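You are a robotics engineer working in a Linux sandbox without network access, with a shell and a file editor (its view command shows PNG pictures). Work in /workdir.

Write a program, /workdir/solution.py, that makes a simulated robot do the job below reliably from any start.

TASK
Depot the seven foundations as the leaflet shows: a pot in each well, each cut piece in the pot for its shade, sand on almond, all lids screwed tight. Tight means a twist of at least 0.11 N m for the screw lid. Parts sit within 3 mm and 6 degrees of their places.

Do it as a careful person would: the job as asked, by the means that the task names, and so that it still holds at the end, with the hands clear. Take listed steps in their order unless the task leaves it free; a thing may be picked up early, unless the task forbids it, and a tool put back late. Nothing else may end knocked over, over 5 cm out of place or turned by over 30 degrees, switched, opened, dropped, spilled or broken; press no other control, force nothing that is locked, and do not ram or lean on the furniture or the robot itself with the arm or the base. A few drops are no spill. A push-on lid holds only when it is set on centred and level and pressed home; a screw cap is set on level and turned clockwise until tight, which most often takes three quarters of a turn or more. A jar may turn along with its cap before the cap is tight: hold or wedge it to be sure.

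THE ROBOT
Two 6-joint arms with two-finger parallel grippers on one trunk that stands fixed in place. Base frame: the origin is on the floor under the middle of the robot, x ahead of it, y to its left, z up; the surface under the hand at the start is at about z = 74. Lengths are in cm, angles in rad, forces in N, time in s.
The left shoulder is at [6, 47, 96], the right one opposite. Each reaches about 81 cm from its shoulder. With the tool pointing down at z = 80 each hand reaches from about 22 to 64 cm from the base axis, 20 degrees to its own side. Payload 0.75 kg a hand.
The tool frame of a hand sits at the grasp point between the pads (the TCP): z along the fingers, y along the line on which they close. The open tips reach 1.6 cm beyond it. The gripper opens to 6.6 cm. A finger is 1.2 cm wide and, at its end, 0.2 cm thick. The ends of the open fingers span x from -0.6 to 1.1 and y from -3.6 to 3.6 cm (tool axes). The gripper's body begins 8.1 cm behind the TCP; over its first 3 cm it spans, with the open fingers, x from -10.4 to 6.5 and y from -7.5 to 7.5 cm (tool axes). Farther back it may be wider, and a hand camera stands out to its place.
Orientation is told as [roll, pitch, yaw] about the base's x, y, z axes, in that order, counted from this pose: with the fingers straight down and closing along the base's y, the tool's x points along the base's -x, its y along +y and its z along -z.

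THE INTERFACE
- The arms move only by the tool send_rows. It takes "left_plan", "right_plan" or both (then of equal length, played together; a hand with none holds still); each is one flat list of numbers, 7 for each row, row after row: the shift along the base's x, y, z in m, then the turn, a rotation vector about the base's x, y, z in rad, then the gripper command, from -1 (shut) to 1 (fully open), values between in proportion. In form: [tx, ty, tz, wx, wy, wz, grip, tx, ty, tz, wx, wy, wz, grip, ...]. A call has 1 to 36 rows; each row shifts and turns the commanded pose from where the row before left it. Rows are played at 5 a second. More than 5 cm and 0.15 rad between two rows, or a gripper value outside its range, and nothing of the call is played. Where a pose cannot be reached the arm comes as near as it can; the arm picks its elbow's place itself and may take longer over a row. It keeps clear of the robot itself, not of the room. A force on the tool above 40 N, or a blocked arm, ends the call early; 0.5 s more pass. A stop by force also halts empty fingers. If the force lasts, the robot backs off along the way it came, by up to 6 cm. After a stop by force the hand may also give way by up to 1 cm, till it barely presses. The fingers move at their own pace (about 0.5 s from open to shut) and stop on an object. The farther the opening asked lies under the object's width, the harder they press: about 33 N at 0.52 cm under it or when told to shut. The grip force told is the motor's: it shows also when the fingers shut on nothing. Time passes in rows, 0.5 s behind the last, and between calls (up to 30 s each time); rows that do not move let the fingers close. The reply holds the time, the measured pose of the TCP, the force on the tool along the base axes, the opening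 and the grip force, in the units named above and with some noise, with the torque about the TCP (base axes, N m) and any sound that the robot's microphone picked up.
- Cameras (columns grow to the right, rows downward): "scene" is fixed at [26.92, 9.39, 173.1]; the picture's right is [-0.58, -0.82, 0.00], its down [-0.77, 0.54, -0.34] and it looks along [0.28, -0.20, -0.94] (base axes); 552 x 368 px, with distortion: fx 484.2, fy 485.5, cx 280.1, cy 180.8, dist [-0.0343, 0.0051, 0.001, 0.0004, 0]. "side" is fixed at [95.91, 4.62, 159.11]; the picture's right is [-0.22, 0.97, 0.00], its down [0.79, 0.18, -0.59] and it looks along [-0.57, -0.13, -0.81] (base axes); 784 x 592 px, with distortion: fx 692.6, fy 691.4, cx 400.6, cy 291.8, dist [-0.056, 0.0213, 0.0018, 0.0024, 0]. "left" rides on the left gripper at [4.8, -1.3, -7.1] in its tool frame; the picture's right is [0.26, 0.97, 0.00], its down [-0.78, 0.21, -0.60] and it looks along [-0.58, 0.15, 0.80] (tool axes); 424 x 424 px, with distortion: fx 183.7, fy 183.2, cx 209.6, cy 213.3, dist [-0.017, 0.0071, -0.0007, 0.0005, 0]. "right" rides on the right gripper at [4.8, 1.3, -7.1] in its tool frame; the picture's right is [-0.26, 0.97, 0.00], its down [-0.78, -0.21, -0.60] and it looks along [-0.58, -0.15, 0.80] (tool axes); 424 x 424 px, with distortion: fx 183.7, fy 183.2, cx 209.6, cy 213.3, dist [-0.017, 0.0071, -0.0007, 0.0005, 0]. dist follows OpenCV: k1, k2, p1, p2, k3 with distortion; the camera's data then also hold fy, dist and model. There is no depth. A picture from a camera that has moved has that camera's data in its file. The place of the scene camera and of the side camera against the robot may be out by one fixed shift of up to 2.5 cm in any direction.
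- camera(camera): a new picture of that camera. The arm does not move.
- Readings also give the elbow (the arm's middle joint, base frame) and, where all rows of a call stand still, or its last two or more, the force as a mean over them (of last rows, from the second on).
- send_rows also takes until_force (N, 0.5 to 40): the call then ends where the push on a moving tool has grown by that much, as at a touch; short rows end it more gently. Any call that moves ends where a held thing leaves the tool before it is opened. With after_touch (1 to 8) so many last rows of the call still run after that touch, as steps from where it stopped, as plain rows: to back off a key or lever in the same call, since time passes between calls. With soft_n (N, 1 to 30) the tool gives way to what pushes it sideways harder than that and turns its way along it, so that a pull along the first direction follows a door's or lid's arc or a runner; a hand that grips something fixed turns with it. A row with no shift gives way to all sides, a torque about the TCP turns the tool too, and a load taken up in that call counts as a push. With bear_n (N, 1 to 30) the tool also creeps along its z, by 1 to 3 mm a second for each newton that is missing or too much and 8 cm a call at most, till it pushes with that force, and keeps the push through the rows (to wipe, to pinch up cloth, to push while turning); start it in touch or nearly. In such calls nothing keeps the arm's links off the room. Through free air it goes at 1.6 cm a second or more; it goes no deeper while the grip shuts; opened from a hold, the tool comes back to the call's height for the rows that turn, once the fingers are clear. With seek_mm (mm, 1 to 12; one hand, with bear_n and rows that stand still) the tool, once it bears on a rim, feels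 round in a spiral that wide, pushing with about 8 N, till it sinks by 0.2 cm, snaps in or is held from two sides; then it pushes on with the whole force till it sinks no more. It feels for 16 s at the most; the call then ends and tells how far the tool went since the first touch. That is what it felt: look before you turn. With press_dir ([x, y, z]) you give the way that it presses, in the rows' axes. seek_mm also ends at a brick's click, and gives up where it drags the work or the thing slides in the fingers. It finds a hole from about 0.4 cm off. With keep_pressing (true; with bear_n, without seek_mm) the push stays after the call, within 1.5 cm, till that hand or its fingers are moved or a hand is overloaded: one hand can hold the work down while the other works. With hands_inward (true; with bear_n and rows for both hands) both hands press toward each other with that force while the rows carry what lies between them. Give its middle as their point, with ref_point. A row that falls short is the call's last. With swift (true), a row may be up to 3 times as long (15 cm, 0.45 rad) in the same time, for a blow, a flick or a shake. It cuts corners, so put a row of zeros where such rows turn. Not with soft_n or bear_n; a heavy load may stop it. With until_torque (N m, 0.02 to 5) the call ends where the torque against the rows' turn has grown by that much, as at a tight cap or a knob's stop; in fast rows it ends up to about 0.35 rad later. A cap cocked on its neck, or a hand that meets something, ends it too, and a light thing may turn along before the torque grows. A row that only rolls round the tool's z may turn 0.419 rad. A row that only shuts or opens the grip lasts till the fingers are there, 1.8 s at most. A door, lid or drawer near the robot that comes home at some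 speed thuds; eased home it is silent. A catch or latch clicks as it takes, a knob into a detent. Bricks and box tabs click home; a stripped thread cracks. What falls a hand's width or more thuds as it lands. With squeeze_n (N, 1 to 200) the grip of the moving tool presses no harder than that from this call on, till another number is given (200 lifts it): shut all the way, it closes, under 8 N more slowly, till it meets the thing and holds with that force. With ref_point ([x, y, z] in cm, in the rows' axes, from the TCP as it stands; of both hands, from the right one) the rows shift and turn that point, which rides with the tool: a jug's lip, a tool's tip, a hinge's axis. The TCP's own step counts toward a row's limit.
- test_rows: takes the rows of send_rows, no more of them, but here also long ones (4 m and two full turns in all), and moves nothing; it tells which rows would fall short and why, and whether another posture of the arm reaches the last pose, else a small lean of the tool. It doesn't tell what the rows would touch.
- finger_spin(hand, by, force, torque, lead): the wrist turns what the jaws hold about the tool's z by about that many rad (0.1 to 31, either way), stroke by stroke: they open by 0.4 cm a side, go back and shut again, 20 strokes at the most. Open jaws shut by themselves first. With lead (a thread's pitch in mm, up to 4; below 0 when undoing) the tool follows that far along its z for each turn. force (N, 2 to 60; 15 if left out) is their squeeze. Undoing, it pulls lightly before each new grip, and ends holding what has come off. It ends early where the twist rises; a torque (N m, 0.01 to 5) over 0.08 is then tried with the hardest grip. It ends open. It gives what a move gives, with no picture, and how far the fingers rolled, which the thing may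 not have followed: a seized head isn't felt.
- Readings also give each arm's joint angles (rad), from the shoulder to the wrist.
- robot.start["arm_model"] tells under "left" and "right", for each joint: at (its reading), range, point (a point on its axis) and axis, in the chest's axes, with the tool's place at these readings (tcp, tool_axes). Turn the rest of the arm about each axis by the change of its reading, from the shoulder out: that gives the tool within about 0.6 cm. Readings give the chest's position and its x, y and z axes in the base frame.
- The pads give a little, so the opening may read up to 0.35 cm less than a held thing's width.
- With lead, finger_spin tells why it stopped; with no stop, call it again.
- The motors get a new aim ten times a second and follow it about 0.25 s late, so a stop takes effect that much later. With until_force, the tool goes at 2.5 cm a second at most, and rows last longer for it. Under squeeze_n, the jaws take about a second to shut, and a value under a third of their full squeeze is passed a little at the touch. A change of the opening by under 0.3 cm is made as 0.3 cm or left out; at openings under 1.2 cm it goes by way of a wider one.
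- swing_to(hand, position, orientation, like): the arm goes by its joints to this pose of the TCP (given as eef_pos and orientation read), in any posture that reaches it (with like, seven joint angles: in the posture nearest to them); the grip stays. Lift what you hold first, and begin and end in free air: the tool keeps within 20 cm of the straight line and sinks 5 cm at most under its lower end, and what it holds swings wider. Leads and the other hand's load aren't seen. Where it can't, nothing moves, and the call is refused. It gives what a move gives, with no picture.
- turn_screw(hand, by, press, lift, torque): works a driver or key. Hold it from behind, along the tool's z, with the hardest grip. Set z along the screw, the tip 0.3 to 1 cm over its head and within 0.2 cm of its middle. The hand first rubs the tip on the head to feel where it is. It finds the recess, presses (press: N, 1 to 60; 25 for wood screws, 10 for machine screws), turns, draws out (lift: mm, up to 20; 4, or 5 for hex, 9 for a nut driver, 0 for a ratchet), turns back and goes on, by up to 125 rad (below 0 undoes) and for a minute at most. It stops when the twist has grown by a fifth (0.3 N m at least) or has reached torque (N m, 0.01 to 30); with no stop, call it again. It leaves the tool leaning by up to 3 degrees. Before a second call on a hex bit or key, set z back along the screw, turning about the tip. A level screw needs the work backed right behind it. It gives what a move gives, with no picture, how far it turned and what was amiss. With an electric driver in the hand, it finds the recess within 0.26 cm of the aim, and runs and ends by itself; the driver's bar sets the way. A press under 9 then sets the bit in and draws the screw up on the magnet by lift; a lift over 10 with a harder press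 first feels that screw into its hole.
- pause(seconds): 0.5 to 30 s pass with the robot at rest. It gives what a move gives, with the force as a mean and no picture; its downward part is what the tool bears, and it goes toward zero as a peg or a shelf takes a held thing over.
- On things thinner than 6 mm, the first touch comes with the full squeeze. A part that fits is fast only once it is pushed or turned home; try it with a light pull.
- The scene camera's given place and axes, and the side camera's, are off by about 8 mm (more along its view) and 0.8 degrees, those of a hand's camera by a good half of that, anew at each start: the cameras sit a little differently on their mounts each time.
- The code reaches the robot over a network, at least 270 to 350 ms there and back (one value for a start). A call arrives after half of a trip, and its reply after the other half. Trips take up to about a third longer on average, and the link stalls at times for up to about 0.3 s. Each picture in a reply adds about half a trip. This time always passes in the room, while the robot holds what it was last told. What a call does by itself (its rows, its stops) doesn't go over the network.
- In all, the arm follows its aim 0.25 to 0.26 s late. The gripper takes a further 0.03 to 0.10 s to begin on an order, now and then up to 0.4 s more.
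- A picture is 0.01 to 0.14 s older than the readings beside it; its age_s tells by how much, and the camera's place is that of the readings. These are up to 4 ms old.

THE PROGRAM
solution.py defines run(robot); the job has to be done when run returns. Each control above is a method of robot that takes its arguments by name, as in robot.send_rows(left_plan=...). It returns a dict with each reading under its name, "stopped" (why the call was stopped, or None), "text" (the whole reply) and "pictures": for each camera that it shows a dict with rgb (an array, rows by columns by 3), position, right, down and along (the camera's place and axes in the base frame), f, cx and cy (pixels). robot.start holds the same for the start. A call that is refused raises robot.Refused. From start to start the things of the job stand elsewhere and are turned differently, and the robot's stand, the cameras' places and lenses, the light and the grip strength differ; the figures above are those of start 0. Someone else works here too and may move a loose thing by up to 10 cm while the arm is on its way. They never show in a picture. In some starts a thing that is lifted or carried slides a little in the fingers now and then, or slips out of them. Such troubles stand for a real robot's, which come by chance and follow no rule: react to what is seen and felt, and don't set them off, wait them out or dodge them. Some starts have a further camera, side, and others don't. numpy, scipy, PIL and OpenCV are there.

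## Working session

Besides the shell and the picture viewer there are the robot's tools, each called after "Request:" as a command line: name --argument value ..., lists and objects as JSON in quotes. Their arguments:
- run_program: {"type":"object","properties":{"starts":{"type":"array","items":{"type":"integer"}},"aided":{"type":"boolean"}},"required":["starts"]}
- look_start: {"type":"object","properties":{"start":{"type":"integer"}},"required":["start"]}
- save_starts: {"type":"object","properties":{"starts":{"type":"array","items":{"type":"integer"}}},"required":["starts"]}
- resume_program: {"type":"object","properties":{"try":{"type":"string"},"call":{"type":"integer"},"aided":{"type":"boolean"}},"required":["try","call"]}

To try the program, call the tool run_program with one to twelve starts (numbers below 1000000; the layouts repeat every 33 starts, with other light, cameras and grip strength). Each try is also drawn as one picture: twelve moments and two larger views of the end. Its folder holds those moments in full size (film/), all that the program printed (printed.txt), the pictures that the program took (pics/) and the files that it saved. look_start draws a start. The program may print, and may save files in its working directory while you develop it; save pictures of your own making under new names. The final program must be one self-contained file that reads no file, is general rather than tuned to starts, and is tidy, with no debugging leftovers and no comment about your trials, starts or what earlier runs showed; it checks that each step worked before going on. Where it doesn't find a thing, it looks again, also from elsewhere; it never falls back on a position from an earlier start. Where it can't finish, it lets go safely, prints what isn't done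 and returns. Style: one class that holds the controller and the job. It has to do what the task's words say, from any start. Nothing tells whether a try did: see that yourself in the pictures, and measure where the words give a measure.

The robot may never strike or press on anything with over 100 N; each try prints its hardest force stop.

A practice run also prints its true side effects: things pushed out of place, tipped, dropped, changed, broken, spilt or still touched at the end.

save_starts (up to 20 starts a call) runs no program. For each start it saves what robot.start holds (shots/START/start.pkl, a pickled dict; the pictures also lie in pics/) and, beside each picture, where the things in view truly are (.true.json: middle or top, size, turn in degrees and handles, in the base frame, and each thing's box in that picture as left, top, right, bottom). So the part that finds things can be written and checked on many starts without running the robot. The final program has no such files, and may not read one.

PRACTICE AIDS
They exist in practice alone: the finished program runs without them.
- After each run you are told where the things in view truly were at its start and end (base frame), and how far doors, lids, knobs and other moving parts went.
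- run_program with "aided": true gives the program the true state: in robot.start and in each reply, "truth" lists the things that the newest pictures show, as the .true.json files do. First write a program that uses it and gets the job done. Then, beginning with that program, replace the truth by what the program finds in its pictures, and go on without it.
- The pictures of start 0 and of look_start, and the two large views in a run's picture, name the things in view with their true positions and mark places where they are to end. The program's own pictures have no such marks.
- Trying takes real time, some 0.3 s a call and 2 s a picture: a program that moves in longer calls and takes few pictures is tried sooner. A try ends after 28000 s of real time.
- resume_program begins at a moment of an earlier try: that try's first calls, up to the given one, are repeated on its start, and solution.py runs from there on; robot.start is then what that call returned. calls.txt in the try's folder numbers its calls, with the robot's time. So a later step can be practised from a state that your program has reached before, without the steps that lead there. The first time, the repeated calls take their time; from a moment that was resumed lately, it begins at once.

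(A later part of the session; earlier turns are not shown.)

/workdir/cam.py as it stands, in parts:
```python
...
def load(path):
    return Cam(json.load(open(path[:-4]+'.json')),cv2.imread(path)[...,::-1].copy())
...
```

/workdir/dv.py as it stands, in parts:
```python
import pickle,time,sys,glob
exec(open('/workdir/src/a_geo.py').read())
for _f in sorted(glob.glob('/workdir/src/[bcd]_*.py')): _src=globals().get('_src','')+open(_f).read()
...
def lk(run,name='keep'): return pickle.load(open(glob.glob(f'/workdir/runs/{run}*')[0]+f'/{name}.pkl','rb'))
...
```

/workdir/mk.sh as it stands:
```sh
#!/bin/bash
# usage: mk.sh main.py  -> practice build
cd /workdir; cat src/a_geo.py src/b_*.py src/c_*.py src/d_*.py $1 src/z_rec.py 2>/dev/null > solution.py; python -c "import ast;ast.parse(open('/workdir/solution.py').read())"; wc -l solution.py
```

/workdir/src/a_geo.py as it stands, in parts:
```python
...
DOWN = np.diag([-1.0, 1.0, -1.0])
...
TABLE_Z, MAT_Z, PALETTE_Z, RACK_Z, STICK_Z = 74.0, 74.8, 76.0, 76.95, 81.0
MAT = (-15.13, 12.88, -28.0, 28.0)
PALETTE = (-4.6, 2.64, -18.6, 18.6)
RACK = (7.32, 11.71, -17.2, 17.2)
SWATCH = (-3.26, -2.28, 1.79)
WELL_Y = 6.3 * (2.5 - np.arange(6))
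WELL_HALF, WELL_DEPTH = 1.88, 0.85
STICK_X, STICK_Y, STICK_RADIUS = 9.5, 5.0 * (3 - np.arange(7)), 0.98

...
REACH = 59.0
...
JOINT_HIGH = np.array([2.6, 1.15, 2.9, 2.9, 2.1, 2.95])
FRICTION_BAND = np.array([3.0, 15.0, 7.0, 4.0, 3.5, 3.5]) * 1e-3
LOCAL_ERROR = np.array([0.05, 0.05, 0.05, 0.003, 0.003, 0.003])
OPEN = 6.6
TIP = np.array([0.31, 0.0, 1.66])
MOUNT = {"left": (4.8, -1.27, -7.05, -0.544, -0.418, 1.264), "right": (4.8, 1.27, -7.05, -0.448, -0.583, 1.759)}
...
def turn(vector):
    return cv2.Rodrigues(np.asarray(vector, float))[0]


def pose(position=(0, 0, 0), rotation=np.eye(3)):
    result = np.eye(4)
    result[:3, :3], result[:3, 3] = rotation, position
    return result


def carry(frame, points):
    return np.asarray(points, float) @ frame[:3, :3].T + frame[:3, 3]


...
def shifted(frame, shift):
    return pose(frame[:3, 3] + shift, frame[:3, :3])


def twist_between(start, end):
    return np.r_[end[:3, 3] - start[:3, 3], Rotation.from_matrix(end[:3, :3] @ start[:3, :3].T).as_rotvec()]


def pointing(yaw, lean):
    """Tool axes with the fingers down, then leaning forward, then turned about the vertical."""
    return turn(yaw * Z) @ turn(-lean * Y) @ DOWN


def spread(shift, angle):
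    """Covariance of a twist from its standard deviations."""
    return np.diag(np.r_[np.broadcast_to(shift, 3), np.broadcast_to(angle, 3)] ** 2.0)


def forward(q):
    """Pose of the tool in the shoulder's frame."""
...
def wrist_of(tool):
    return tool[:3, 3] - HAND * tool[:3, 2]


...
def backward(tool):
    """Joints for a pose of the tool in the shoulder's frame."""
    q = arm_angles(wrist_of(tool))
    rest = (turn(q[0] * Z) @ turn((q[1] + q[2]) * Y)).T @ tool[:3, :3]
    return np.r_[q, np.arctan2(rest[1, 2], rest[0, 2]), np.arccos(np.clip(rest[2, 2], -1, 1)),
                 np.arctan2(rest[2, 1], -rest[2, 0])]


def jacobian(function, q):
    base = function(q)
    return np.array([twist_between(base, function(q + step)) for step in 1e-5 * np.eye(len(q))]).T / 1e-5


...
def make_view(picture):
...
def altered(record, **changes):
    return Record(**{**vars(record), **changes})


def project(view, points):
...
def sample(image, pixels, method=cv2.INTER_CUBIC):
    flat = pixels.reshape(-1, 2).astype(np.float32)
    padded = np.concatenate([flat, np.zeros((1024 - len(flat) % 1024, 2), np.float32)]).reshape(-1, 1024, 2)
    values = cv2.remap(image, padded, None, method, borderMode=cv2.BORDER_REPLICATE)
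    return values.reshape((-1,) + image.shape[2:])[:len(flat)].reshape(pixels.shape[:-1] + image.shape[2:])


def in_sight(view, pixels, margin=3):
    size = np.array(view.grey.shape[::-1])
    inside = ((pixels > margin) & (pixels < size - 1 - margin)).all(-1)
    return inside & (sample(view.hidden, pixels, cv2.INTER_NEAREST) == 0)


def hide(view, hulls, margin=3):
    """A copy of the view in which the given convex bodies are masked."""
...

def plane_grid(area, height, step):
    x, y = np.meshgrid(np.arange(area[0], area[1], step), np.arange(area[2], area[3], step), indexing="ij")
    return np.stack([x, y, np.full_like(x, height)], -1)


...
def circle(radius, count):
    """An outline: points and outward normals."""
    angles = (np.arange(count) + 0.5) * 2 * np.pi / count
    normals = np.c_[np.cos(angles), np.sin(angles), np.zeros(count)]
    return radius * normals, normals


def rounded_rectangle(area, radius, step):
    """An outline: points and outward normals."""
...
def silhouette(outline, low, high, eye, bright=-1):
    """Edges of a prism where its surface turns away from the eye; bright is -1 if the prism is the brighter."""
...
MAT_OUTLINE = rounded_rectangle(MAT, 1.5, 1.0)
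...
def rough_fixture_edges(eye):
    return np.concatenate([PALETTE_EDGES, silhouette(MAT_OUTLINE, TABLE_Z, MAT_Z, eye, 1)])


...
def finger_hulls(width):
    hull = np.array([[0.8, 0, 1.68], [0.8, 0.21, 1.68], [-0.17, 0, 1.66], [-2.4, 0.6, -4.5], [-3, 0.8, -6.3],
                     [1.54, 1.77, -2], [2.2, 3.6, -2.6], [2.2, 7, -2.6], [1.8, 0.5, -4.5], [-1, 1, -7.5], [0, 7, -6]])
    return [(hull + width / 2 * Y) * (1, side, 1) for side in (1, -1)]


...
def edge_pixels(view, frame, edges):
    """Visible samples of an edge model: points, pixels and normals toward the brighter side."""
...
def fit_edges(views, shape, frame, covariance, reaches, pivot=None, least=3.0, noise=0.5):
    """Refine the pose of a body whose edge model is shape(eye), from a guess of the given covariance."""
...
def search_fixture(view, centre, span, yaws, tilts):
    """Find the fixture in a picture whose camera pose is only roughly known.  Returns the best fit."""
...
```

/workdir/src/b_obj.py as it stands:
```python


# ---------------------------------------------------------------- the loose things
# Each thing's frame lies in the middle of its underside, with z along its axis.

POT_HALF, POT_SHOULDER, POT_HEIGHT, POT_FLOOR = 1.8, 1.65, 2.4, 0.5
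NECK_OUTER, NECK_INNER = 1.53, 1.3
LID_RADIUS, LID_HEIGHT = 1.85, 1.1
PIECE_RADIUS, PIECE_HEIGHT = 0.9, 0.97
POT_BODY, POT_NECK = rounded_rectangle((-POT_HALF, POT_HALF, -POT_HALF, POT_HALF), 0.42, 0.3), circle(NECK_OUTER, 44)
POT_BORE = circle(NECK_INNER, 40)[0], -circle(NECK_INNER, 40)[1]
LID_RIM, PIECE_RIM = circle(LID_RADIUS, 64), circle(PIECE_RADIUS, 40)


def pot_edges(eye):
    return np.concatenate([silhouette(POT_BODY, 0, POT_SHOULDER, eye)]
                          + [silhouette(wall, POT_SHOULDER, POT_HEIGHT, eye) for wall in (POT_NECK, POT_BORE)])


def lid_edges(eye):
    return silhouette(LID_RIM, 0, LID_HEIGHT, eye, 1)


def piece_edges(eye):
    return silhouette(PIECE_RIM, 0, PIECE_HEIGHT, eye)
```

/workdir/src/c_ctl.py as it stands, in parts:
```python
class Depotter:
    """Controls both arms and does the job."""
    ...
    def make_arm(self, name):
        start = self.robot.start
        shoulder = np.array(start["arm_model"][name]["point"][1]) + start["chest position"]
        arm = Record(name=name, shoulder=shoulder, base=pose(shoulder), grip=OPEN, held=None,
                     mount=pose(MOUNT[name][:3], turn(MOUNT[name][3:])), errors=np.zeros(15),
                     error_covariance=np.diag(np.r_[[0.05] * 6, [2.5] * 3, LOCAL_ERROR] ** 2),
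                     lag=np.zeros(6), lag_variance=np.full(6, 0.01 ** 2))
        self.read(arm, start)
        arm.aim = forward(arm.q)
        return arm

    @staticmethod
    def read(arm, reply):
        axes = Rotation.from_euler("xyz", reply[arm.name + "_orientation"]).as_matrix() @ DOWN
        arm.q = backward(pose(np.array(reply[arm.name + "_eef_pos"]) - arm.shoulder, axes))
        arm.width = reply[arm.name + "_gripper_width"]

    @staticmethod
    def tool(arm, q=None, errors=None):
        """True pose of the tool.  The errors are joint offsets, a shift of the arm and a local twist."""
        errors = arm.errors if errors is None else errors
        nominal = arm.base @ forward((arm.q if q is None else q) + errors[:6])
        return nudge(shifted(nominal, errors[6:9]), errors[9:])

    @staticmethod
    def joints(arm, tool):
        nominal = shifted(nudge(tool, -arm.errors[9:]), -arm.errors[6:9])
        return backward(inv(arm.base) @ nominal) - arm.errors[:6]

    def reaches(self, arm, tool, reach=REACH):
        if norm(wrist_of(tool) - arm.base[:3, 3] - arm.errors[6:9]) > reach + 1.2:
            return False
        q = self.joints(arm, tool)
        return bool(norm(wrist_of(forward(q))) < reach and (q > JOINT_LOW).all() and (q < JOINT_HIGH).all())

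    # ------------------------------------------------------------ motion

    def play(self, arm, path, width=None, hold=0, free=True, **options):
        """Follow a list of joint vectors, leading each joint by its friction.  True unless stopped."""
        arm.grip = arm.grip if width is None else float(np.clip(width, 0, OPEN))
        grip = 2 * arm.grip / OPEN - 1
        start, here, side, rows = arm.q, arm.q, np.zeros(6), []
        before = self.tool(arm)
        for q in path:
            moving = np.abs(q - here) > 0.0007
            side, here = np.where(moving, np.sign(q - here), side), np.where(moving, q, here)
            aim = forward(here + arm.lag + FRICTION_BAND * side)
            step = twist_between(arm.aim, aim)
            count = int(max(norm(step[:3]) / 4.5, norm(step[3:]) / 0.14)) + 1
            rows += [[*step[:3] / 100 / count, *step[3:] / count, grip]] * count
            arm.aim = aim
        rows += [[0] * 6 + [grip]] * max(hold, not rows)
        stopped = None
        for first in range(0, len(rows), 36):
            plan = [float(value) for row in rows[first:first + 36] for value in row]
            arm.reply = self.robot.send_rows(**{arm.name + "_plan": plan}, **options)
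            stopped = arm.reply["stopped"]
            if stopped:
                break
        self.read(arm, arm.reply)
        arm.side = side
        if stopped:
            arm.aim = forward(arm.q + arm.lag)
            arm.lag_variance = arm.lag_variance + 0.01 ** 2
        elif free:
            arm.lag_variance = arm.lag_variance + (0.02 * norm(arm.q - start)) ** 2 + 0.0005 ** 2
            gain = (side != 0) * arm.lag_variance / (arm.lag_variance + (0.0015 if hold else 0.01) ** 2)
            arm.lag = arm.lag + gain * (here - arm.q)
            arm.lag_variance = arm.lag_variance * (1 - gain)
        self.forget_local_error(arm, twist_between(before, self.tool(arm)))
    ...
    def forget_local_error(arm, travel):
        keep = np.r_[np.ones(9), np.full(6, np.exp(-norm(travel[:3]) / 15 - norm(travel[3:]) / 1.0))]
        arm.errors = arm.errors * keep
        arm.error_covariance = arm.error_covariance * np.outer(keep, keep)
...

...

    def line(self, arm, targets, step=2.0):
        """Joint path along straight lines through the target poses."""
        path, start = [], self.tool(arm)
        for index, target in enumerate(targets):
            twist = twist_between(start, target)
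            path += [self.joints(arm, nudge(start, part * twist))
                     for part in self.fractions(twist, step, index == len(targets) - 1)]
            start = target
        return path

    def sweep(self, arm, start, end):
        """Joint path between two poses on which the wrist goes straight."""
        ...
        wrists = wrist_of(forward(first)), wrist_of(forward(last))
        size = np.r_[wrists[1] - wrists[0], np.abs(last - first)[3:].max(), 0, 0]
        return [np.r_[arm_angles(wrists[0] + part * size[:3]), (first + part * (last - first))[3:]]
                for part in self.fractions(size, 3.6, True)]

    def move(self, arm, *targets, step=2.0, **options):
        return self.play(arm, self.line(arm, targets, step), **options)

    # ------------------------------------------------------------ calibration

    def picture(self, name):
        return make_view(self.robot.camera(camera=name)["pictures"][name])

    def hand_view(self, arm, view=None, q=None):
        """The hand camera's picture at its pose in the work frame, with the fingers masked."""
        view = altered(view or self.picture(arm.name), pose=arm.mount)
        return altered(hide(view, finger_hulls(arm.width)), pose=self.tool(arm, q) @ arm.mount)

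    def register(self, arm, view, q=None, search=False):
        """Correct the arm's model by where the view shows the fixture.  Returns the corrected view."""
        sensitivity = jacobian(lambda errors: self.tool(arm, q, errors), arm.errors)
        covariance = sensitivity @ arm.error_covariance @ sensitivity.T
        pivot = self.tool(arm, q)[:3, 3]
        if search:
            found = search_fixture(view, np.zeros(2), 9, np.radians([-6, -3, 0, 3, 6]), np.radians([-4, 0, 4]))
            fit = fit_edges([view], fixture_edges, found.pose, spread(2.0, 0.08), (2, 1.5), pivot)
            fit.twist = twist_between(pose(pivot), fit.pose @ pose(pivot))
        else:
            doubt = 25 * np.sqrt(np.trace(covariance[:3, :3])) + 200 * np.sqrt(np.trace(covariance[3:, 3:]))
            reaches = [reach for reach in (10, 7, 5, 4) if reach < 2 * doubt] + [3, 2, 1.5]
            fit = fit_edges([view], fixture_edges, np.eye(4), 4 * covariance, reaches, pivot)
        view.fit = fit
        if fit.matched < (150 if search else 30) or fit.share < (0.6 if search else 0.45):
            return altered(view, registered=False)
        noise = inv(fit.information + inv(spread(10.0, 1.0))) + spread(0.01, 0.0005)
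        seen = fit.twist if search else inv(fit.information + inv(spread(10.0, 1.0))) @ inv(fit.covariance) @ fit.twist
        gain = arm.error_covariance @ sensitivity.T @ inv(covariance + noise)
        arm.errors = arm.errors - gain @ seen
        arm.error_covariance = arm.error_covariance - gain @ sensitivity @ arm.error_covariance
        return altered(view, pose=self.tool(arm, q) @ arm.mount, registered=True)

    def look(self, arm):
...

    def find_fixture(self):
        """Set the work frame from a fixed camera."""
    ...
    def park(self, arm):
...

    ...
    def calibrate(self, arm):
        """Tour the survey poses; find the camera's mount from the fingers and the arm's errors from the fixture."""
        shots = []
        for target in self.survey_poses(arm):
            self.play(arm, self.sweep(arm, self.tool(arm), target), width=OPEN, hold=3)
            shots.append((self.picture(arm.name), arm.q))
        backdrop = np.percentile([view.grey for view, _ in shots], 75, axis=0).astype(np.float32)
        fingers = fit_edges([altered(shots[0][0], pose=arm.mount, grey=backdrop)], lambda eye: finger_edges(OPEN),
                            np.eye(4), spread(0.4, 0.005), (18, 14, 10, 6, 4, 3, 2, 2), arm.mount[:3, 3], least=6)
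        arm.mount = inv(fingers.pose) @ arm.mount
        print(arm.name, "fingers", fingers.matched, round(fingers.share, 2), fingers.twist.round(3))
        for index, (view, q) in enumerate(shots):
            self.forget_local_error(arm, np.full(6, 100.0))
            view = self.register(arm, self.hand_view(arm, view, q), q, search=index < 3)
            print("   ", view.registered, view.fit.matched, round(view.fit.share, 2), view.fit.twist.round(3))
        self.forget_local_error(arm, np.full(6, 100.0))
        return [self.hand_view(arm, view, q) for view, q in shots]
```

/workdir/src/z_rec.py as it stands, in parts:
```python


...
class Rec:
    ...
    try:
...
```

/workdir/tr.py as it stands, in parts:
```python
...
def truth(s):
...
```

```bash
cd /workdir; python - <<'E'
s=open('src/a_geo.py').read()
s=s.replace("MAT = (-15.13, 12.88, -28.0, 28.0)","MAT = (-15.18, 12.85, -28.0, 28.0)").replace("PALETTE = (-4.6, 2.64, -18.6, 18.6)","PALETTE = (-4.62, 2.64, -18.62, 18.62)")
s=s.replace("SWATCH = (-3.26, -2.28, 1.79)","SWATCH = (-3.27, -2.29, 1.785)").replace("= 1.88, 0.85","= 1.865, 0.85").replace("= 9.5, 5.0 * (3 - np.arange(7)), 0.98","= 9.59, 5.0 * (3 - np.arange(7)), 0.97")
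s=s.replace("silhouette(MAT_OUTLINE, TABLE_Z, MAT_Z, eye, 1)","silhouette(MAT_OUTLINE, TABLE_Z + 0.25, MAT_Z, eye, 1)").replace("RACK = (7.32, 11.71,","RACK = (7.4, 11.8,")
open('src/a_geo.py','w').write(s)
E
cat > t20.py <<'E'
from dv import *
np.set_printoptions(precision=0)
def col(v,P):
    pix=project(v,np.array(P,float)); ok=in_sight(v,pix)
    return np.median(sample(v.rgb,pix)[ok],0) if ok.sum()>=max(1,len(pix)//5) else np.full(3,np.nan)
white=np.array([(x,y,76) for x in(-1,0,1) for y in 6.3*np.arange(-2,3)])
mat=np.array([(x,y,74.8) for x in(-8,-7) for y in np.arange(-25,25,3)]); tab=np.array([(x,y,74) for x in(-10,-5,0,5) for y in(-33,-31,31,33)])
K=lk('009')
for v in K['surveyleft']+K['surveyright']: print(col(v,white),col(v,mat),col(v,tab))
for s in range(0,33,2):
    st=pickle.load(open(f'shots/{s}/start.pkl','rb')); T=truth(s)
    org=np.array([t['centre'] for t in T if 'cut' in t['name']]).mean(0)*(1,1,0)-[9.6,0,0]
    v=make_view(st['pictures']['right']); m=MOUNT['right']; tool=v.pose@inv(pose(m[:3],turn(m[3:]))); v=hide(v,[carry(tool,h) for h in finger_hulls(6.6)])
    f=search_fixture(v,org,8,np.radians([-6,-3,0,3,6]),np.radians([-4,0,4])); v.pose=inv(f.pose)@v.pose
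    w=col(v,white); print(s,w,'mat',col(v,mat)/w*200,'tab',col(v,tab)/w*200,'sw',*[col(v,[(-2.8,y+d,76) for d in(-1,0,1)])/w*200 for y in WELL_Y[[0,2,4]]],'pc',*[col(v,[(9.6,y,81.9)])/w*200 for y in STICK_Y[4:]])
E
python t20.py
```

```text
[200. 192. 184.] [92. 91. 94.] [nan nan nan]
[185. 178. 170.] [86. 85. 87.] [161. 152. 139.]
[196. 189. 180.] [87. 86. 88.] [170. 160. 148.]
[181. 174. 167.] [82. 82. 83.] [161. 151. 140.]
[209. 200. 192.] [103. 101. 103.] [196. 186. 173.]
[nan nan nan] [96. 95. 97.] [192. 182. 170.]
[nan nan nan] [nan nan nan] [nan nan nan]
[207. 199. 191.] [102. 102. 104.] [202. 191. 177.]
[208. 201. 192.] [ 99.  99. 101.] [171. 160. 147.]
[238. 229. 218.] [110. 108. 110.] [208. 197. 182.]
[217. 209. 201.] [106. 105. 106.] [183. 175. 166.]
[224. 215. 206.] [109. 107. 110.] [192. 181. 170.]
[206. 197. 188.] [91. 91. 92.] [177. 167. 154.]
[nan nan nan] [107. 106. 108.] [192. 181. 167.]
[208. 200. 192.] [nan nan nan] [nan nan nan]
[216. 207. 199.] [100. 100. 101.] [172. 163. 150.]
0 [218. 210. 201.] mat [89. 91. 98.] tab [168. 163. 158.] sw [89. 71. 68.] [137.  89.  67.] [163. 118.  74.] pc [169. 123.  74.] [181. 144. 123.] [193. 169. 146.]
2 [241. 240. 239.] mat [ 93.  96. 102.] tab [158. 155. 148.] sw [83. 67. 64.] [135.  89.  69.] [162. 121.  77.] pc [nan nan nan] [177. 142. 118.] [185. 164. 140.]
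4 [188. 189. 185.] mat [ 94.  98. 104.] tab [161. 158. 153.] sw [81. 66. 61.] [138.  88.  67.] [169. 126.  77.] pc [171. 126.  74.] [176. 140. 117.] [191. 168. 144.]
6 [217. 199. 187.] mat [ 93.  96. 102.] tab [nan nan nan] sw [nan nan nan] [nan nan nan] [164. 124.  81.] pc [182. 136.  79.] [190. 152. 128.] [195. 174. 149.]
8 [215. 210. 203.] mat [ 95.  97. 104.] tab [165. 164. 157.] sw [82. 65. 61.] [135.  86.  66.] [163. 123.  78.] pc [178. 131.  76.] [178. 140. 113.] [196. 176. 150.]
10 [215. 211. 207.] mat [ 92.  95. 100.] tab [165. 163. 154.] sw [nan nan nan] [119.  78.  63.] [161. 123.  83.] pc [177. 128.  77.] [178. 142. 115.] [185. 163. 139.]
12 [216. 219. 218.] mat [90. 93. 99.] tab [171. 167. 161.] sw [nan nan nan] [132.  85.  63.] [162. 122.  76.] pc [175. 130.  77.] [185. 148. 124.] [196. 174. 149.]
14 [229. 226. 217.] mat [88. 91. 96.] tab [165. 163. 156.] sw [nan nan nan] [129.  94.  81.] [160. 127.  98.] pc [177. 131.  81.] [183. 148. 124.] [188. 168. 146.]
16 [235. 223. 212.] mat [ 95.  98. 104.] tab [166. 162. 156.] sw [83. 68. 65.] [136.  91.  73.] [167. 127.  83.] pc [nan nan nan] [170. 139. 117.] [190. 169. 145.]
18 [220. 219. 222.] mat [ 96.  99. 107.] tab [158. 154. 150.] sw [nan nan nan] [nan nan nan] [162. 122.  81.] pc [179. 132.  80.] [178. 141. 118.] [193. 172. 149.]
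20 [208. 201. 196.] mat [ 93.  96. 103.] tab [159. 158. 151.] sw [nan nan nan] [nan nan nan] [165. 123.  78.] pc [165. 121.  70.] [178. 140. 116.] [178. 157. 131.]
22 [204. 200. 193.] mat [ 95.  97. 104.] tab [170. 166. 159.] sw [87. 70. 67.] [138.  88.  68.] [170. 125.  77.] pc [171. 128.  78.] [174. 138. 114.] [188. 165. 141.]
24 [215. 209. 202.] mat [88. 89. 96.] tab [158. 155. 149.] sw [nan nan nan] [138.  90.  70.] [165. 123.  77.] pc [nan nan nan] [nan nan nan] [194. 172. 148.]
26 [221. 213. 204.] mat [ 92.  95. 102.] tab [169. 166. 161.] sw [nan nan nan] [123.  80.  62.] [159. 120.  81.] pc [180. 132.  80.] [192. 154. 128.] [205. 183. 159.]
28 [209. 207. 204.] mat [ 94.  97. 102.] tab [168. 163. 157.] sw [nan nan nan] [nan nan nan] [164. 125.  86.] pc [170. 125.  76.] [179. 141. 117.] [198. 177. 154.]
30 [221. 223. 220.] mat [89. 92. 96.] tab [162. 158. 152.] sw [nan nan nan] [136.  88.  69.] [165. 123.  77.] pc [nan nan nan] [nan nan nan] [191. 170. 145.]
32 [223. 218. 211.] mat [85. 88. 93.] tab [164. 162. 156.] sw [nan nan nan] [137.  88.  68.] [156. 114.  70.] pc [nan nan nan] [nan nan nan] [194. 173. 148.]
```

```bash
cd /workdir; python - <<'E'
b=open('src/b_obj.py').read()
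b=b[:b.index('POT_HALF, POT_SHOULDER')]+'''POT_HALF, POT_SHOULDER, POT_HEIGHT, POT_FLOOR = 1.8, 1.6, 2.33, 0.5
NECK_OUTER, NECK_INNER = 1.55, 1.29
LID_RADIUS, LID_HEIGHT = 1.85, 1.1
PIECE_RADIUS, PIECE_HEIGHT = 0.9, 0.97
POT_BODY = rounded_rectangle((-1.815, 1.815, -1.815, 1.815), 0.42, 0.3)
POT_NECK = circle(NECK_OUTER, 44)
POT_BORE = circle(NECK_INNER, 40)[0], -circle(NECK_INNER, 40)[1]
LID_RIM, PIECE_RIM = circle(LID_RADIUS, 64), circle(PIECE_RADIUS, 40)


def pot_edges(eye):
    return np.concatenate([silhouette(POT_BODY, 0, POT_SHOULDER, eye), silhouette(POT_NECK, 1.75, POT_HEIGHT, eye),
                           silhouette(POT_BORE, 1.66, POT_HEIGHT, eye)])


def lid_edges(eye):
    return silhouette(LID_RIM, 0, LID_HEIGHT, eye, 1)


def piece_edges(eye):
    return silhouette(PIECE_RIM, 0, PIECE_HEIGHT, eye)


def blueness(rgb):
    return rgb @ np.float32([-1.3, 0, 2.0])


def lightness(rgb):
    return rgb @ np.float32([0.2, 0.3, 0.5])


def warmth(rgb):
    return 150 * (rgb[..., 0] - rgb[..., 2]) / (rgb.mean(-1) + 25)


POT = Record(name="pot", edges=pot_edges, contrast=blueness, least=1.0, outline=POT_BODY[0], height=POT_HEIGHT,
             width=2 * POT_HALF, yaws=np.radians(np.arange(0, 90, 7.5)), grip_height=1.22, squeeze=12)
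LID = Record(name="lid", edges=lid_edges, contrast=lightness, least=1.5, outline=LID_RIM[0], height=LID_HEIGHT,
             width=2 * LID_RADIUS, yaws=[0.0], grip_height=0.55, squeeze=12)
PIECE = Record(name="piece", edges=piece_edges, contrast=warmth, least=2.5, outline=PIECE_RIM[0], height=PIECE_HEIGHT,
               width=2 * PIECE_RADIUS, yaws=[0.0], grip_height=0.62, squeeze=3)


def hull_of(kind, frame):
    return carry(frame, np.r_[kind.outline, kind.outline + kind.height * Z])


def middle_of(kind, frame):
    return carry(frame, kind.height / 2 * Z)


def tilt_of(frame):
    return np.arccos(np.clip(frame[2, 2], -1, 1))


def yaw_of(frame):
    return np.arctan2(frame[1, 0] - frame[0, 1], frame[0, 0] + frame[1, 1])


def tinted(view, kind):
    return altered(view, grey=kind.contrast(view.rgb).astype(np.float32))


def beyond_mat(position):
    """Signed distance from the mat's edge and the direction away from the mat."""
    low, high = np.array([MAT[0], MAT[2]]) + 1.5, np.array([MAT[1], MAT[3]]) - 1.5
    away = position[:2] - np.clip(position[:2], low, high)
    return norm(away) - 1.5, np.r_[away / (norm(away) + 1e-9), 0]


def resting(kind, position, yaw, support):
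    """Pose of a thing that stands on the "mat", on the "table" or aslant on the mat's "edge"."""
    axes = turn(yaw * Z)
    if support != "edge":
        return pose((*position[:2], MAT_Z if support == "mat" else TABLE_Z), axes)
    distance, outward = beyond_mat(position)
    extent = (kind.outline @ axes.T @ outward).max()
    slope = np.arctan2(MAT_Z - TABLE_Z, max(distance, -0.5) + 0.96 * extent + 1e-9)
    return pose((*position[:2], TABLE_Z + extent * np.sin(slope)), turn(slope * np.cross(Z, outward)) @ axes)


def supports(position, doubt):
    distance = beyond_mat(position)[0]
    return [name for name, low, high in (("mat", -99, 0.1), ("table", 1.7, 999), ("edge", -0.5, 2.4))
            if low - doubt < distance < high + doubt]


def slope_field(view, kind, blur):
    """Gradients of the picture, with all clear edges counting alike."""
    slopes = np.dstack(np.gradient(cv2.GaussianBlur(view.grey, (0, 0), blur))[::-1])
    return (slopes * ((view.hidden == 0) / (norm(slopes, axis=2) + kind.least))[..., None]).astype(np.float32)


def scan(views, kind, frames, shifts):
    """Of the given poses, each moved by each of the shifts, the one whose edges agree best with the views."""
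    scores = np.zeros((len(frames), len(shifts)))
    for view in views:
        field = slope_field(view, kind, 1.0)
        for row, frame in zip(scores, frames):
            _, pixels, normals, _ = edge_pixels(view, frame, kind.edges(carry(inv(frame), view.pose[:3, 3]))[::2])
            moves = project(view, middle_of(kind, frame) + shifts) - project(view, middle_of(kind, frame))
            row += (sample(field, pixels + moves[:, None], cv2.INTER_LINEAR) * normals).sum((1, 2)) / (len(pixels) + 10)
    which, where = np.unravel_index(scores.argmax(), scores.shape)
    return shifted(frames[which], shifts[where])


def square_of_shifts(span, first=X, second=Y, step=0.12):
    steps = np.arange(-span, span + step / 2, step)
    return (steps[:, None, None] * first + steps[:, None] * second).reshape(-1, 3)


def measure(views, kind, position, span):
    """Fit a thing that stands within span of the position.  Returns the best fit."""
    views, fits = [tinted(view, kind) for view in views], []
    for support in supports(position, span):
        frame = scan(views, kind, [resting(kind, position, yaw, support) for yaw in kind.yaws], square_of_shifts(span))
        for reaches in ((3, 2), (2, 1.5)):
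            middle = middle_of(kind, frame)
            guess = resting(kind, frame[:3, 3], yaw_of(frame), support)
            guess = shifted(guess, (middle - middle_of(kind, guess)) * (1, 1, 0))
            lean = 0.03 if support == "edge" else 0.004
            fit = fit_edges(views, kind.edges, guess, spread((0.3, 0.3, 0.06), (lean, lean, 0.1)), reaches,
                            middle_of(kind, guess), kind.least)
            frame = fit.pose
        if support in supports(frame[:3, 3], 0.15):
            fits.append(altered(fit, support=support))
    return max(fits, key=lambda fit: fit.share - 0.02 * (fit.support == "edge"), default=None)


# ---------------------------------------------------------------- room for the hand

def hand_points(width):
    """Points on the surface of the fingers and of the gripper's body, in the tool's frame."""
    depth, across, outward = (part.ravel() for part in np.meshgrid(
        [0, 0.4, 0.8, 1.3, 2, 3, 4, 5.5, 7, 8.5, 9.7], np.linspace(0, 1, 4), [0, 1]))
    finger = np.c_[-0.17 - 0.364 * depth + across * (0.96 + 0.57 * depth),
                   width / 2 + 0.1 * depth + outward * (0.21 + 0.33 * depth), TIP[2] - depth]
    body = np.array(list(itertools.product(np.linspace(-10.4, 6.5, 7), np.linspace(-7.5, 7.5, 7), (-8.1, -13))))
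    return np.r_[finger, finger * (1, -1, 1), body[(body[:, 0] > -6) | (np.abs(body[:, 1]) < 5.1)]]


def above_block(points, area, top):
    """Distance of points from a block that stands on the table."""
    gaps = np.c_[np.maximum(area[0] - points[:, 0], points[:, 0] - area[1]),
                 np.maximum(area[2] - points[:, 1], points[:, 1] - area[3]), points[:, 2] - top]
    return norm(np.maximum(gaps, 0), axis=1) + np.minimum(gaps.max(1), 0)


def above_post(points, centre, radius, top):
    gaps = np.c_[norm(points[:, :2] - centre[:2], axis=1) - radius, points[:, 2] - top]
    return norm(np.maximum(gaps, 0), axis=1) + np.minimum(gaps.max(1), 0)


def from_thing(points, kind, frame):
    local = carry(inv(frame), points)
    if kind is POT:
        return above_block(local, (-POT_HALF, POT_HALF, -POT_HALF, POT_HALF), kind.height)
    return above_post(local, np.zeros(2), kind.width / 2, kind.height)


def from_leaflet(points):
    """Distance from the room that the leaflet may take up behind the rack."""
    return np.maximum((17.5 + 0.25 * (points[:, 2] - TABLE_Z) - points[:, 0]), np.abs(points[:, 1] + 1) - 24)
'''
open('src/b_obj.py','w').write(b)
s=open('src/c_ctl.py').read()
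s=s.replace('''                     lag=np.zeros(6), lag_variance=np.full(6, 0.01 ** 2))
        self.read(arm, start)
        arm.aim = forward(arm.q)
''','''                     lag=np.r_[np.zeros(6), SAG, FRICTION_BAND, np.zeros(6)], balance=np.ones(3, np.float32),
                     lag_covariance=np.diag(np.r_[AIM_DOUBT, SAG_DOUBT, 0.3 * FRICTION_BAND, [0.003] * 6] ** 2))
        self.read(arm, start)
        arm.aim = forward(arm.q - self.lag_terms(arm.q, np.zeros(6)) @ arm.lag[6:])
''')
i=s.index('    def play('); j=s.index('    @staticmethod\n    def forget_local_error')
s=s[:i]+'''    @staticmethod
    def lag_terms(q, side):
        """How sag under the hand's weight, friction and drift add to each commanded joint angle."""
        heights = [carry(forward(q + step), -10 * Z)[2] for step in np.r_[np.zeros((1, 6)), 1e-4 * np.eye(6)]]
        return np.c_[np.diag((heights[0] - np.array(heights[1:])) / 1e-4), -np.diag(side), np.eye(6)]

    def learn_lag(self, arm, start, side, noise):
        """Update the lag model from where the joints came to rest.  Its first part corrects the known aim."""
        moved = arm.q - start
        side = np.where((side == 0) & (np.abs(moved) > 0.002), np.sign(moved), side)
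        aimed = backward(arm.aim)
        by_aim = inv(jacobian(forward, aimed))
        by_aim[:, 3:] = by_aim[:, 3:] @ arm.aim[:3, :3]
        terms = np.c_[by_aim, self.lag_terms(arm.q, side)][side != 0]
        arm.lag_covariance[18:, 18:] += np.eye(6) * (0.004 ** 2 * norm(moved) + 0.0004 ** 2)
        gain = arm.lag_covariance @ terms.T @ inv(terms @ arm.lag_covariance @ terms.T + noise ** 2 * np.eye(len(terms)))
        arm.lag = arm.lag + gain @ ((arm.q - aimed)[side != 0] - terms @ arm.lag)
        arm.lag_covariance = arm.lag_covariance - gain @ terms @ arm.lag_covariance
        arm.aim = shifted(arm.aim, arm.lag[:3]) @ pose(rotation=turn(arm.lag[3:6]))
        arm.lag[:6] = 0

    def play(self, arm, path, width=None, hold=0, free=True, **options):
        """Follow a list of joint vectors, leading each joint by its lag.  True unless stopped."""
        arm.grip = arm.grip if width is None else float(np.clip(width, 0, OPEN))
        grip = 2 * arm.grip / OPEN - 1
        start, here, side, rows = arm.q, arm.q, np.zeros(6), []
        before = self.tool(arm)
        for q in path:
            moving = np.abs(q - here) > 0.0007
            side, here = np.where(moving, np.sign(q - here), side), np.where(moving, q, here)
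            aim = forward(here - self.lag_terms(here, side) @ arm.lag[6:])
            step = twist_between(arm.aim, aim)
            count = int(max(norm(step[:3]) / 4.8, norm(step[3:]) / 0.145)) + 1
            rows += [[*step[:3] / 100 / count, *step[3:] / count, grip]] * count
            arm.aim = aim
        rows += [[0] * 6 + [grip]] * max(hold, not rows)
        for first in range(0, len(rows), 36):
            plan = [float(value) for row in rows[first:first + 36] for value in row]
            arm.reply = self.robot.send_rows(**{arm.name + "_plan": plan}, **options)
            if arm.reply["stopped"]:
                break
        self.read(arm, arm.reply)
        if arm.reply["stopped"]:
            arm.aim = forward(arm.q)
            arm.lag_covariance[:6, :6] += np.diag((2 * AIM_DOUBT) ** 2)
        elif free and hold:
            self.learn_lag(arm, start, side, 0.0015)
        self.forget_local_error(arm, twist_between(before, self.tool(arm)))
        return not arm.reply["stopped"]

'''+s[j:]
s=s.replace('''    # ------------------------------------------------------------ calibration

    def picture(self, name):
        return make_view(self.robot.camera(camera=name)["pictures"][name])
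''','''    def settle(self, arm, target, level=0.04, height=0.08, angle=0.015, tries=6):
        """Bring the fingertips to the target within the given limits, moving as few joints as will do."""
        limits = np.array([level, level, height, angle, angle, angle])
        for _ in range(tries):
            error = twist_between(self.tool(arm) @ pose(TIP), target @ pose(TIP)) / limits
            if np.abs(error).max() < 1:
                return True
            effect = jacobian(lambda q: self.tool(arm, q) @ pose(TIP), arm.q) / limits[:, None]
            for joints in ([3, 4, 5], [1, 3, 4, 5], [0, 1, 3, 4, 5], [0, 1, 2, 3, 4, 5]):
                step = np.linalg.lstsq(effect[:, joints], error, rcond=None)[0]
                if np.abs(effect[:, joints] @ step - error).max() < 0.7:
                    break
            print("      settle", (error * limits * ([10] * 3 + [1000] * 3)).round(1), joints)
            if not self.play(arm, [arm.q + np.eye(6)[:, joints] @ step], hold=2):
                break
        return False

    def room(self, points, ignore=()):
        """Least distance of the points from everything that stands on the table."""
        gaps = [above_block(points, RACK, RACK_Z), from_leaflet(points)]
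        gaps += [above_post(points, np.array([STICK_X, y]), STICK_RADIUS, STICK_Z) for y in STICK_Y]
        gaps += [from_thing(points, thing.kind, thing.pose) for thing in self.things
                 if not any(thing is other for other in ignore)]
        return float(np.min(gaps))

    @staticmethod
    def headroom(points):
        """Least height of the points above the table, the mat and the palette."""
        return float(np.min([points[:, 2] - TABLE_Z, above_block(points, MAT, MAT_Z),
                             above_block(points, np.add(PALETTE, (-0.7, 0.7, -0.7, 0.7)), PALETTE_Z)]))

    def load_points(self, arm):
        points = hand_points(arm.width)
        return np.r_[points, hull_of(arm.held.kind, arm.hold)] if arm.held else points

    def travel(self, arm, target, **options):
        """Go to a pose in free air by the lowest way that clears everything."""
        start, points = self.tool(arm), self.load_points(arm)
        ignore = [arm.held]
        for rise in (0, 2, 4, 6, 8, 11, 14):
            height = min(start[2, 3], target[2, 3]) + rise
            first, last = (self.within_reach(arm, shifted(end, max(height - end[2, 3], 0) * Z)) for end in (start, target))
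            across = self.sweep(arm, first, last)
            swept = [carry(self.tool(arm, q), points) for q in across]
            ends = [min(self.room(part, ignore), self.headroom(part)) for part in (carry(start, points), carry(target, points))]
            if min(min(self.room(part, ignore), self.headroom(part)) for part in swept) > min(1.5, *np.add(ends, rise / 2 - 0.1)):
                break
        path = self.line(arm, [first]) + across + self.line(arm, [target], start=last)
        return self.play(arm, path, **{"hold": 2, **options})

    def within_reach(self, arm, tool):
        """The pose, drawn toward the shoulder if it lies too far out."""
        outward = wrist_of(tool) - arm.base[:3, 3] - arm.errors[6:9]
        return shifted(tool, -outward * max(1 - (REACH + 0.5) / norm(outward), 0) * (1, 1, 0))

    # ------------------------------------------------------------ calibration

    def picture(self, name):
        return make_view(self.robot.camera(camera=name)["pictures"][name])
''')
s=s.replace('''    def line(self, arm, targets, step=2.0):
        """Joint path along straight lines through the target poses."""
        path, start = [], self.tool(arm)
        for index, target in enumerate(targets):
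            twist = twist_between(start, target)
''','''    def line(self, arm, targets, step=2.0, start=None):
        """Joint path along straight lines through the target poses."""
        path, start = [], self.tool(arm) if start is None else start
        for index, target in enumerate(targets):
            twist = twist_between(start, target)
            if norm(twist) < 1e-6:
                continue
''')
s=s.replace('''        view = altered(view or self.picture(arm.name), pose=arm.mount)
        return altered(hide(view, finger_hulls(arm.width)), pose=self.tool(arm, q) @ arm.mount)
''','''        view = view or self.picture(arm.name)
        view = hide(altered(view, pose=arm.mount, rgb=view.rgb * arm.balance), finger_hulls(arm.width), 2)
        return altered(view, pose=self.tool(arm, q) @ arm.mount)
''')
s=s.replace('''        pivot = self.tool(arm, q)[:3, 3]
        if search:
''','''        pivot = self.tool(arm, q)[:3, 3]
        bare = hide(view, [hull_of(thing.kind, thing.pose) for thing in self.things if thing is not arm.held]
                    + ([hull_of(arm.held.kind, self.tool(arm) @ arm.hold)] if arm.held else []))
        if search:
''').replace("fit = fit_edges([view], fixture_edges, np.eye(4)","fit = fit_edges([bare], fixture_edges, np.eye(4)")
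s=s.replace('''        self.forget_local_error(arm, np.full(6, 100.0))
        return [self.hand''','''        self.forget_local_error(arm, np.full(6, 100.0))
        arm.balance = white_balance([self.hand_view(arm, view, q) for view, q in shots])
        return [self.hand''')
open('src/c_ctl.py','w').write(s)
a=open('src/a_geo.py').read()
a=a.replace("FRICTION_BAND = np.array([3.0, 15.0, 7.0, 4.0, 3.5, 3.5]) * 1e-3","""FRICTION_BAND = np.array([2.8, 13.0, 6.0, 2.5, 3.0, 3.0]) * 1e-3
SAG, SAG_DOUBT = np.array([0, 0.3, 0.4, 0.5, 0, 0]) * 1e-3, np.array([0.01, 0.15, 0.2, 1.0, 1.0, 0.01]) * 1e-3
AIM_DOUBT = np.array([0.4, 0.4, 0.6, 0.012, 0.012, 0.008])""")
a=a.replace('''def plane_grid(''','''def white_balance(views):
    """Gains that turn the palette's white into a neutral 200."""
    spots = np.array([(x, y, PALETTE_Z) for x in (-1, 0, 1) for y in (WELL_Y[1:] + WELL_Y[:-1]) / 2])
    colours = [sample(view.rgb, project(view, spots))[in_sight(view, project(view, spots))] for view in views]
    return np.float32(200 / np.median(np.concatenate(colours), 0))


def plane_grid(''')
open('src/a_geo.py','w').write(a)
E
cat > e5.py <<'E'


def grip_pose(kind, yaw, lean):
    """Pose of the tool in the frame of the thing that it grips."""
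    return pose(kind.grip_height * Z, pointing(yaw, lean)) @ pose(-TIP)

def pick(d, arm, thing, goal, keep):
    kind = thing.kind
    def best(frame, lean, opening, yaws):
        out = []
        for yaw in yaws:
            tool = frame @ grip_pose(kind, yaw, lean)
            if d.reaches(arm, tool) and d.reaches(arm, shifted(tool, 3.5 * Z)):
                pts = carry(tool, hand_points(opening)); room = d.room(pts, [thing])
                if room > 0.3 and d.headroom(pts) > 0.05:
                    out.append((abs(d.joints(arm, tool)[5]) - min(room, 1.2), yaw))
        return min(out)[1] if out else None
    yaws = np.arange(4) * np.pi / 2 if kind is POT else np.radians(np.arange(-180, 180, 15))
    for lean in np.radians(np.arange(0, 56, 4)):
        a, b = best(thing.pose, lean, kind.width + 1.6, yaws), best(goal, lean, kind.width + 0.5, yaws)
        if a is not None and b is not None: break
    else:
        print('no plan'); return None
    print('plan', arm.name, np.degrees([lean, a, b]))
    G = grip_pose(kind, a, lean)
    d.travel(arm, shifted(thing.pose @ G, (kind.height + 1.3) * Z), width=kind.width + 1.6 if kind is PIECE else OPEN)
    v = d.look(arm); keep['v'].append(('pre', v))
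    if kind is PIECE:
        f = fit_edges([tinted(v, kind)], kind.edges, thing.pose, spread((.15, .15, .05), .003), (3, 2, 1.5), least=kind.least)
    else:
        f = measure([v], kind, thing.pose[:3, 3], 0.8)
    print('  seen', f.matched, round(f.share, 2), f.pose[:3, 3] - thing.pose[:3, 3], v.fit.twist)
    old = thing.pose
    k = round((yaw_of(old) - yaw_of(f.pose)) / (np.pi / 2)) * np.pi / 2 if kind is POT else yaw_of(old) - yaw_of(f.pose)
    thing.pose = f.pose @ pose(rotation=turn(k * Z))
    tool = thing.pose @ G
    d.move(arm, tool, width=kind.width + 1.6, hold=2)
    d.settle(arm, tool, 0.08, 0.08, 0.02)
    arm.hold = inv(d.tool(arm)) @ thing.pose
    d.play(arm, [], width=0, hold=1, free=False, squeeze_n=kind.squeeze)
    print('  grip', arm.width, arm.reply[arm.name + '_grip_force'], arm.reply['text'][-200:] if arm.reply['stopped'] else '')
    arm.held = thing
    d.move(arm, shifted(d.tool(arm), 2.5 * Z), hold=2)
    in_hand(d, arm, keep)
    return goal @ pose(rotation=turn((b - a) * Z))

def in_hand(d, arm, keep):
    kind = arm.held.kind
    v = d.look(arm); T = d.tool(arm)
    f = fit_edges([tinted(altered(v, pose=arm.mount), kind)], kind.edges, arm.hold, spread((.15, .15, .15), (.03, .04, .03)), (4, 3, 2, 1.5), least=kind.least)
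    print('  in hand', f.matched, round(f.share, 2), f.twist, np.sqrt(np.diag(f.covariance)), 'w', arm.width, 'reg', v.fit.matched, v.fit.twist)
    keep['v'].append(('held', v, T @ f.pose, kind.name))
    return f

def main(robot, keep):
    d = Depotter(robot); keep['v'] = []
    keep['scene'] = d.find_fixture()
    T = robot.start['truth']; T = T['things'] if isinstance(T, dict) else T
    org = np.array([t['centre'] for t in T if 'cut' in t['name']]).mean(0) * (1, 1, 0) - (9.6, 0, 0)
    d.park(d.right)
    arm = d.left
    views = d.calibrate(arm)
    for t in T:
        P = np.array(t['centre']) - org
        if 'pot' in t['name']: d.things.append(Record(kind=POT, pose=resting(POT, P, np.radians(t['yaw']), 'edge' if t['tilt'] else supports(P, 0)[0])))
    pots = sorted(d.things, key=lambda t: -t.pose[1, 3])
    for k, thing in enumerate([pots[1], pots[2], pots[3]]):
        goal = pose((0, WELL_Y[k], PALETTE_Z - WELL_DEPTH))
        goal = pick(d, arm, thing, goal, keep)
        if goal is None: continue
        d.travel(arm, shifted(goal, (WELL_DEPTH + 1.2) * Z) @ inv(arm.hold))
        f = in_hand(d, arm, keep)
        if f.share > 0.5: arm.hold = f.pose
        hover = shifted(goal, (WELL_DEPTH + 0.3) * Z)
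        d.move(arm, hover @ inv(arm.hold), hold=2)
        f = in_hand(d, arm, keep)
        print('  settled', d.settle(arm, hover @ inv(arm.hold), 0.03, 0.1, 0.012))
        in_hand(d, arm, keep)
        print('  before', twist_between(goal, d.tool(arm) @ arm.hold))
        d.move(arm, goal @ inv(arm.hold), step=0.5, hold=2, free=False)
        print('  after', twist_between(goal, d.tool(arm) @ arm.hold), arm.reply['left_ft_force'])
        in_hand(d, arm, keep)
        d.play(arm, [], width=4.4, hold=1, free=False)
        arm.held = None; thing.pose = goal
        d.move(arm, shifted(d.tool(arm), 3 * Z), hold=2)
        v = d.look(arm)
        f = fit_edges([tinted(v, POT)], POT.edges, goal, spread(.15, .03), (4, 3, 2, 1.5), least=1)
        print('  placed', f.matched, f.share, f.twist); keep['v'].append(('placed', v, f.pose, 'pot'))
    for e in keep['v']: e[1].rgb = np.clip(e[1].rgb, 0, 255).astype(np.uint8); e[1].grey = None
E
./mk.sh e5.py
```

```text
919 solution.py
```

Request:
run_program --starts '[0]' --aided true

```text
start 0: the program ran to its end; ended at 105 s after 64 calls; force stops 0; side effects: none; picture: runs/010_start0/film.png
truly, at the start (base frame, cm): square pot middle [50.1, 22.6, 75.2], turned 67.0 degrees; square pot middle [35.1, -8.8, 76.0], turned -148.0 degrees; square pot middle [62.9, 23.1, 75.2], turned -46.0 degrees; square pot middle [42.5, 12.4, 76.0], turned 16.0 degrees; square pot middle [51.0, 13.2, 76.0], turned 163.0 degrees; square pot middle [31.7, -2.0, 75.7], turned -167.0 degrees; cut cocoa piece middle [57.6, 4.5, 81.6], turned -90.0 degrees; cut chestnut piece middle [57.6, -0.5, 81.5], turned -90.0 degrees; cut amber piece middle [57.6, -5.5, 81.5], turned -90.0 degrees; cut toffee piece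 middle [57.6, -10.5, 81.5], turned -90.0 degrees; cut honey piece middle [57.6, -15.5, 81.5], turned -90.0 degrees; cut almond piece middle [57.6, -20.5, 81.5], turned -90.0 degrees; cut sand piece middle [57.6, -25.5, 81.5], turned -90.0 degrees; screw lid middle [36.5, -35.5, 75.3], turned -96.0 degrees; screw lid middle [50.0, -34.8, 75.3], turned -90.0 degrees; screw lid middle [43.2, -34.8, 75.3], turned -90.0 degrees
truly, at the end (base frame, cm): square pot middle [48.0, 5.3, 76.4], turned 90.0 degrees; square pot middle [35.1, -8.8, 76.0], turned -148.0 degrees; square pot middle [62.9, 23.1, 75.2], turned -46.0 degrees; square pot middle [42.5, 12.4, 76.0], turned 16.0 degrees; square pot middle [48.0, -1.0, 76.4], turned 90.0 degrees; square pot middle [31.7, -2.0, 75.7], turned -167.0 degrees; cut cocoa piece middle [57.6, 4.5, 81.6], turned -90.0 degrees; cut chestnut piece middle [57.6, -0.5, 81.5], turned -90.0 degrees; cut amber piece middle [57.6, -5.5, 81.5], turned -90.0 degrees; cut toffee piece middle [57.6, -10.5, 81.5], turned -90.0 degrees; cut honey piece middle [57.6, -15.5, 81.5], turned -90.0 degrees; cut almond piece middle [57.6, -20.5, 81.5], turned -90.0 degrees; cut sand piece middle [57.6, -25.5, 81.5], turned -90.0 degrees; screw lid middle [36.5, -35.5, 75.3], turned -96.0 degrees; screw lid middle [50.0, -34.8, 75.3], turned -90.0 degrees; screw lid middle [43.2, -34.8, 75.3], turned -90.0 degrees
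65 [-0.067  0.007  0.064 -0.001 -0.015 -0.004] [0.011 0.013 0.016 0.007 0.004 0.007] w 3.56 reg 73 [-0.026  0.049 -0.006  0.001  0.001 -0.   ]
      settle [ 0.9 -0.7 -0.1  2.4 -2.2  7.1] [3, 4, 5]
      settle [-0.5  0.9 -1.1  7.3  3.9  2.3] [1, 3, 4, 5]
      settle [ 0.3  0.1  1.1  2.4 -0.2 -7. ] [1, 3, 4, 5]
      settle [ 0.  -0.9 -1.2 -2.7 -2.3 -4.3] [1, 3, 4, 5]
  settled True
  in hand 90 0.68 [-0.016 -0.016  0.011  0.004 -0.004  0.001] [0.011 0.014 0.016 0.007 0.004 0.007] w 3.56 reg 74 [ 0.007  0.004 -0.004  0.    -0.     0.001]
  before [-0.025 -0.023  1.104 -0.002  0.002  0.004]
  after [ 0.035  0.052  0.036 -0.002 -0.002  0.001] [7.5, -7.1, 8.2]
  in hand 83 0.62 [-0.005  0.009 -0.038 -0.005 -0.003 -0.015] [0.021 0.014 0.024 0.008 0.006 0.009] w 3.56 reg 73 [-0.014 -0.005 -0.015  0.001 -0.001  0.   ]
  placed 72 0.45569620253164556 [ 0.024  0.073  0.109  0.009 -0.009  0.019]
plan left [ 20. 180. 270.]
  seen 130 0.82 [0.084 0.002 0.042] [ 0.031  0.011  0.06   0.    -0.001 -0.001]
      settle [ 0.5 -0.  -1.3  1.5 -1.8 -0.1] [1, 3, 4, 5]
      settle [-0.8  0.8 -0.8  3.5  4.8  3.9] [3, 4, 5]
  grip 3.56 10.1 
  in hand 102 0.76 [-0.026 -0.023 -0.093 -0.    -0.003  0.001] [0.01  0.01  0.015 0.006 0.004 0.005] w 3.56 reg 20 [ 0.     0.021  0.01   0.     0.001 -0.001]
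  in hand 70 0.52 [-0.072  0.045  0.005 -0.02  -0.018  0.009] [0.014 0.015 0.021 0.009 0.006 0.008] w 3.56 reg 145 [ 0.013 -0.022  0.    -0.003  0.001  0.002]
  in hand 74 0.55 [-0.002 -0.035  0.     0.008  0.017  0.001] [0.012 0.016 0.02  0.009 0.004 0.008] w 3.56 reg 153 [-0.002 -0.017 -0.001  0.001 -0.002 -0.001]
      settle [-0.3 -0.4  1.9 -3.1 -2.6  0.2] [1, 3, 4, 5]
      settle [  1.3   0.1   1.3  -1.  -11.    1.1] [1, 3, 4, 5]
      settle [ 1.2  0.2  0.5  1.  -9.1  1.4] [3, 4, 5]
      settle [-0.4  1.2  1.5  5.9 -2.4  3.2] [1, 3, 4, 5]
      settle [ 0.2  0.4 -0.2  2.  -5.3 -0.9] [3, 4, 5]
      settle [-0.1 -0.9 -0.1 -3.1 -2.5  4.1] [3, 4, 5]
  settled False
  in hand 71 0.53 [ 0.033 -0.033 -0.022  0.013  0.025  0.001] [0.011 0.017 0.02  0.009 0.004 0.007] w 3.56 reg 152 [-0.01  -0.015 -0.044 -0.001 -0.002 -0.001]
  before [-0.005  0.009  0.979 -0.002  0.005  0.001]
  after [ 0.119 -0.045  0.601 -0.003 -0.003  0.003] [-2.3, 1.5, 2.3]
  in hand 64 0.48 [ 0.01  -0.054 -0.029  0.028  0.019  0.024] [0.024 0.018 0.034 0.01  0.005 0.015] w 3.56 reg 150 [-0.015 -0.001  0.003  0.    -0.001  0.001]
  placed 73 0.4620253164556962 [ 0.034 -0.112 -0.056  0.015  0.01  -0.011]
no plan
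```

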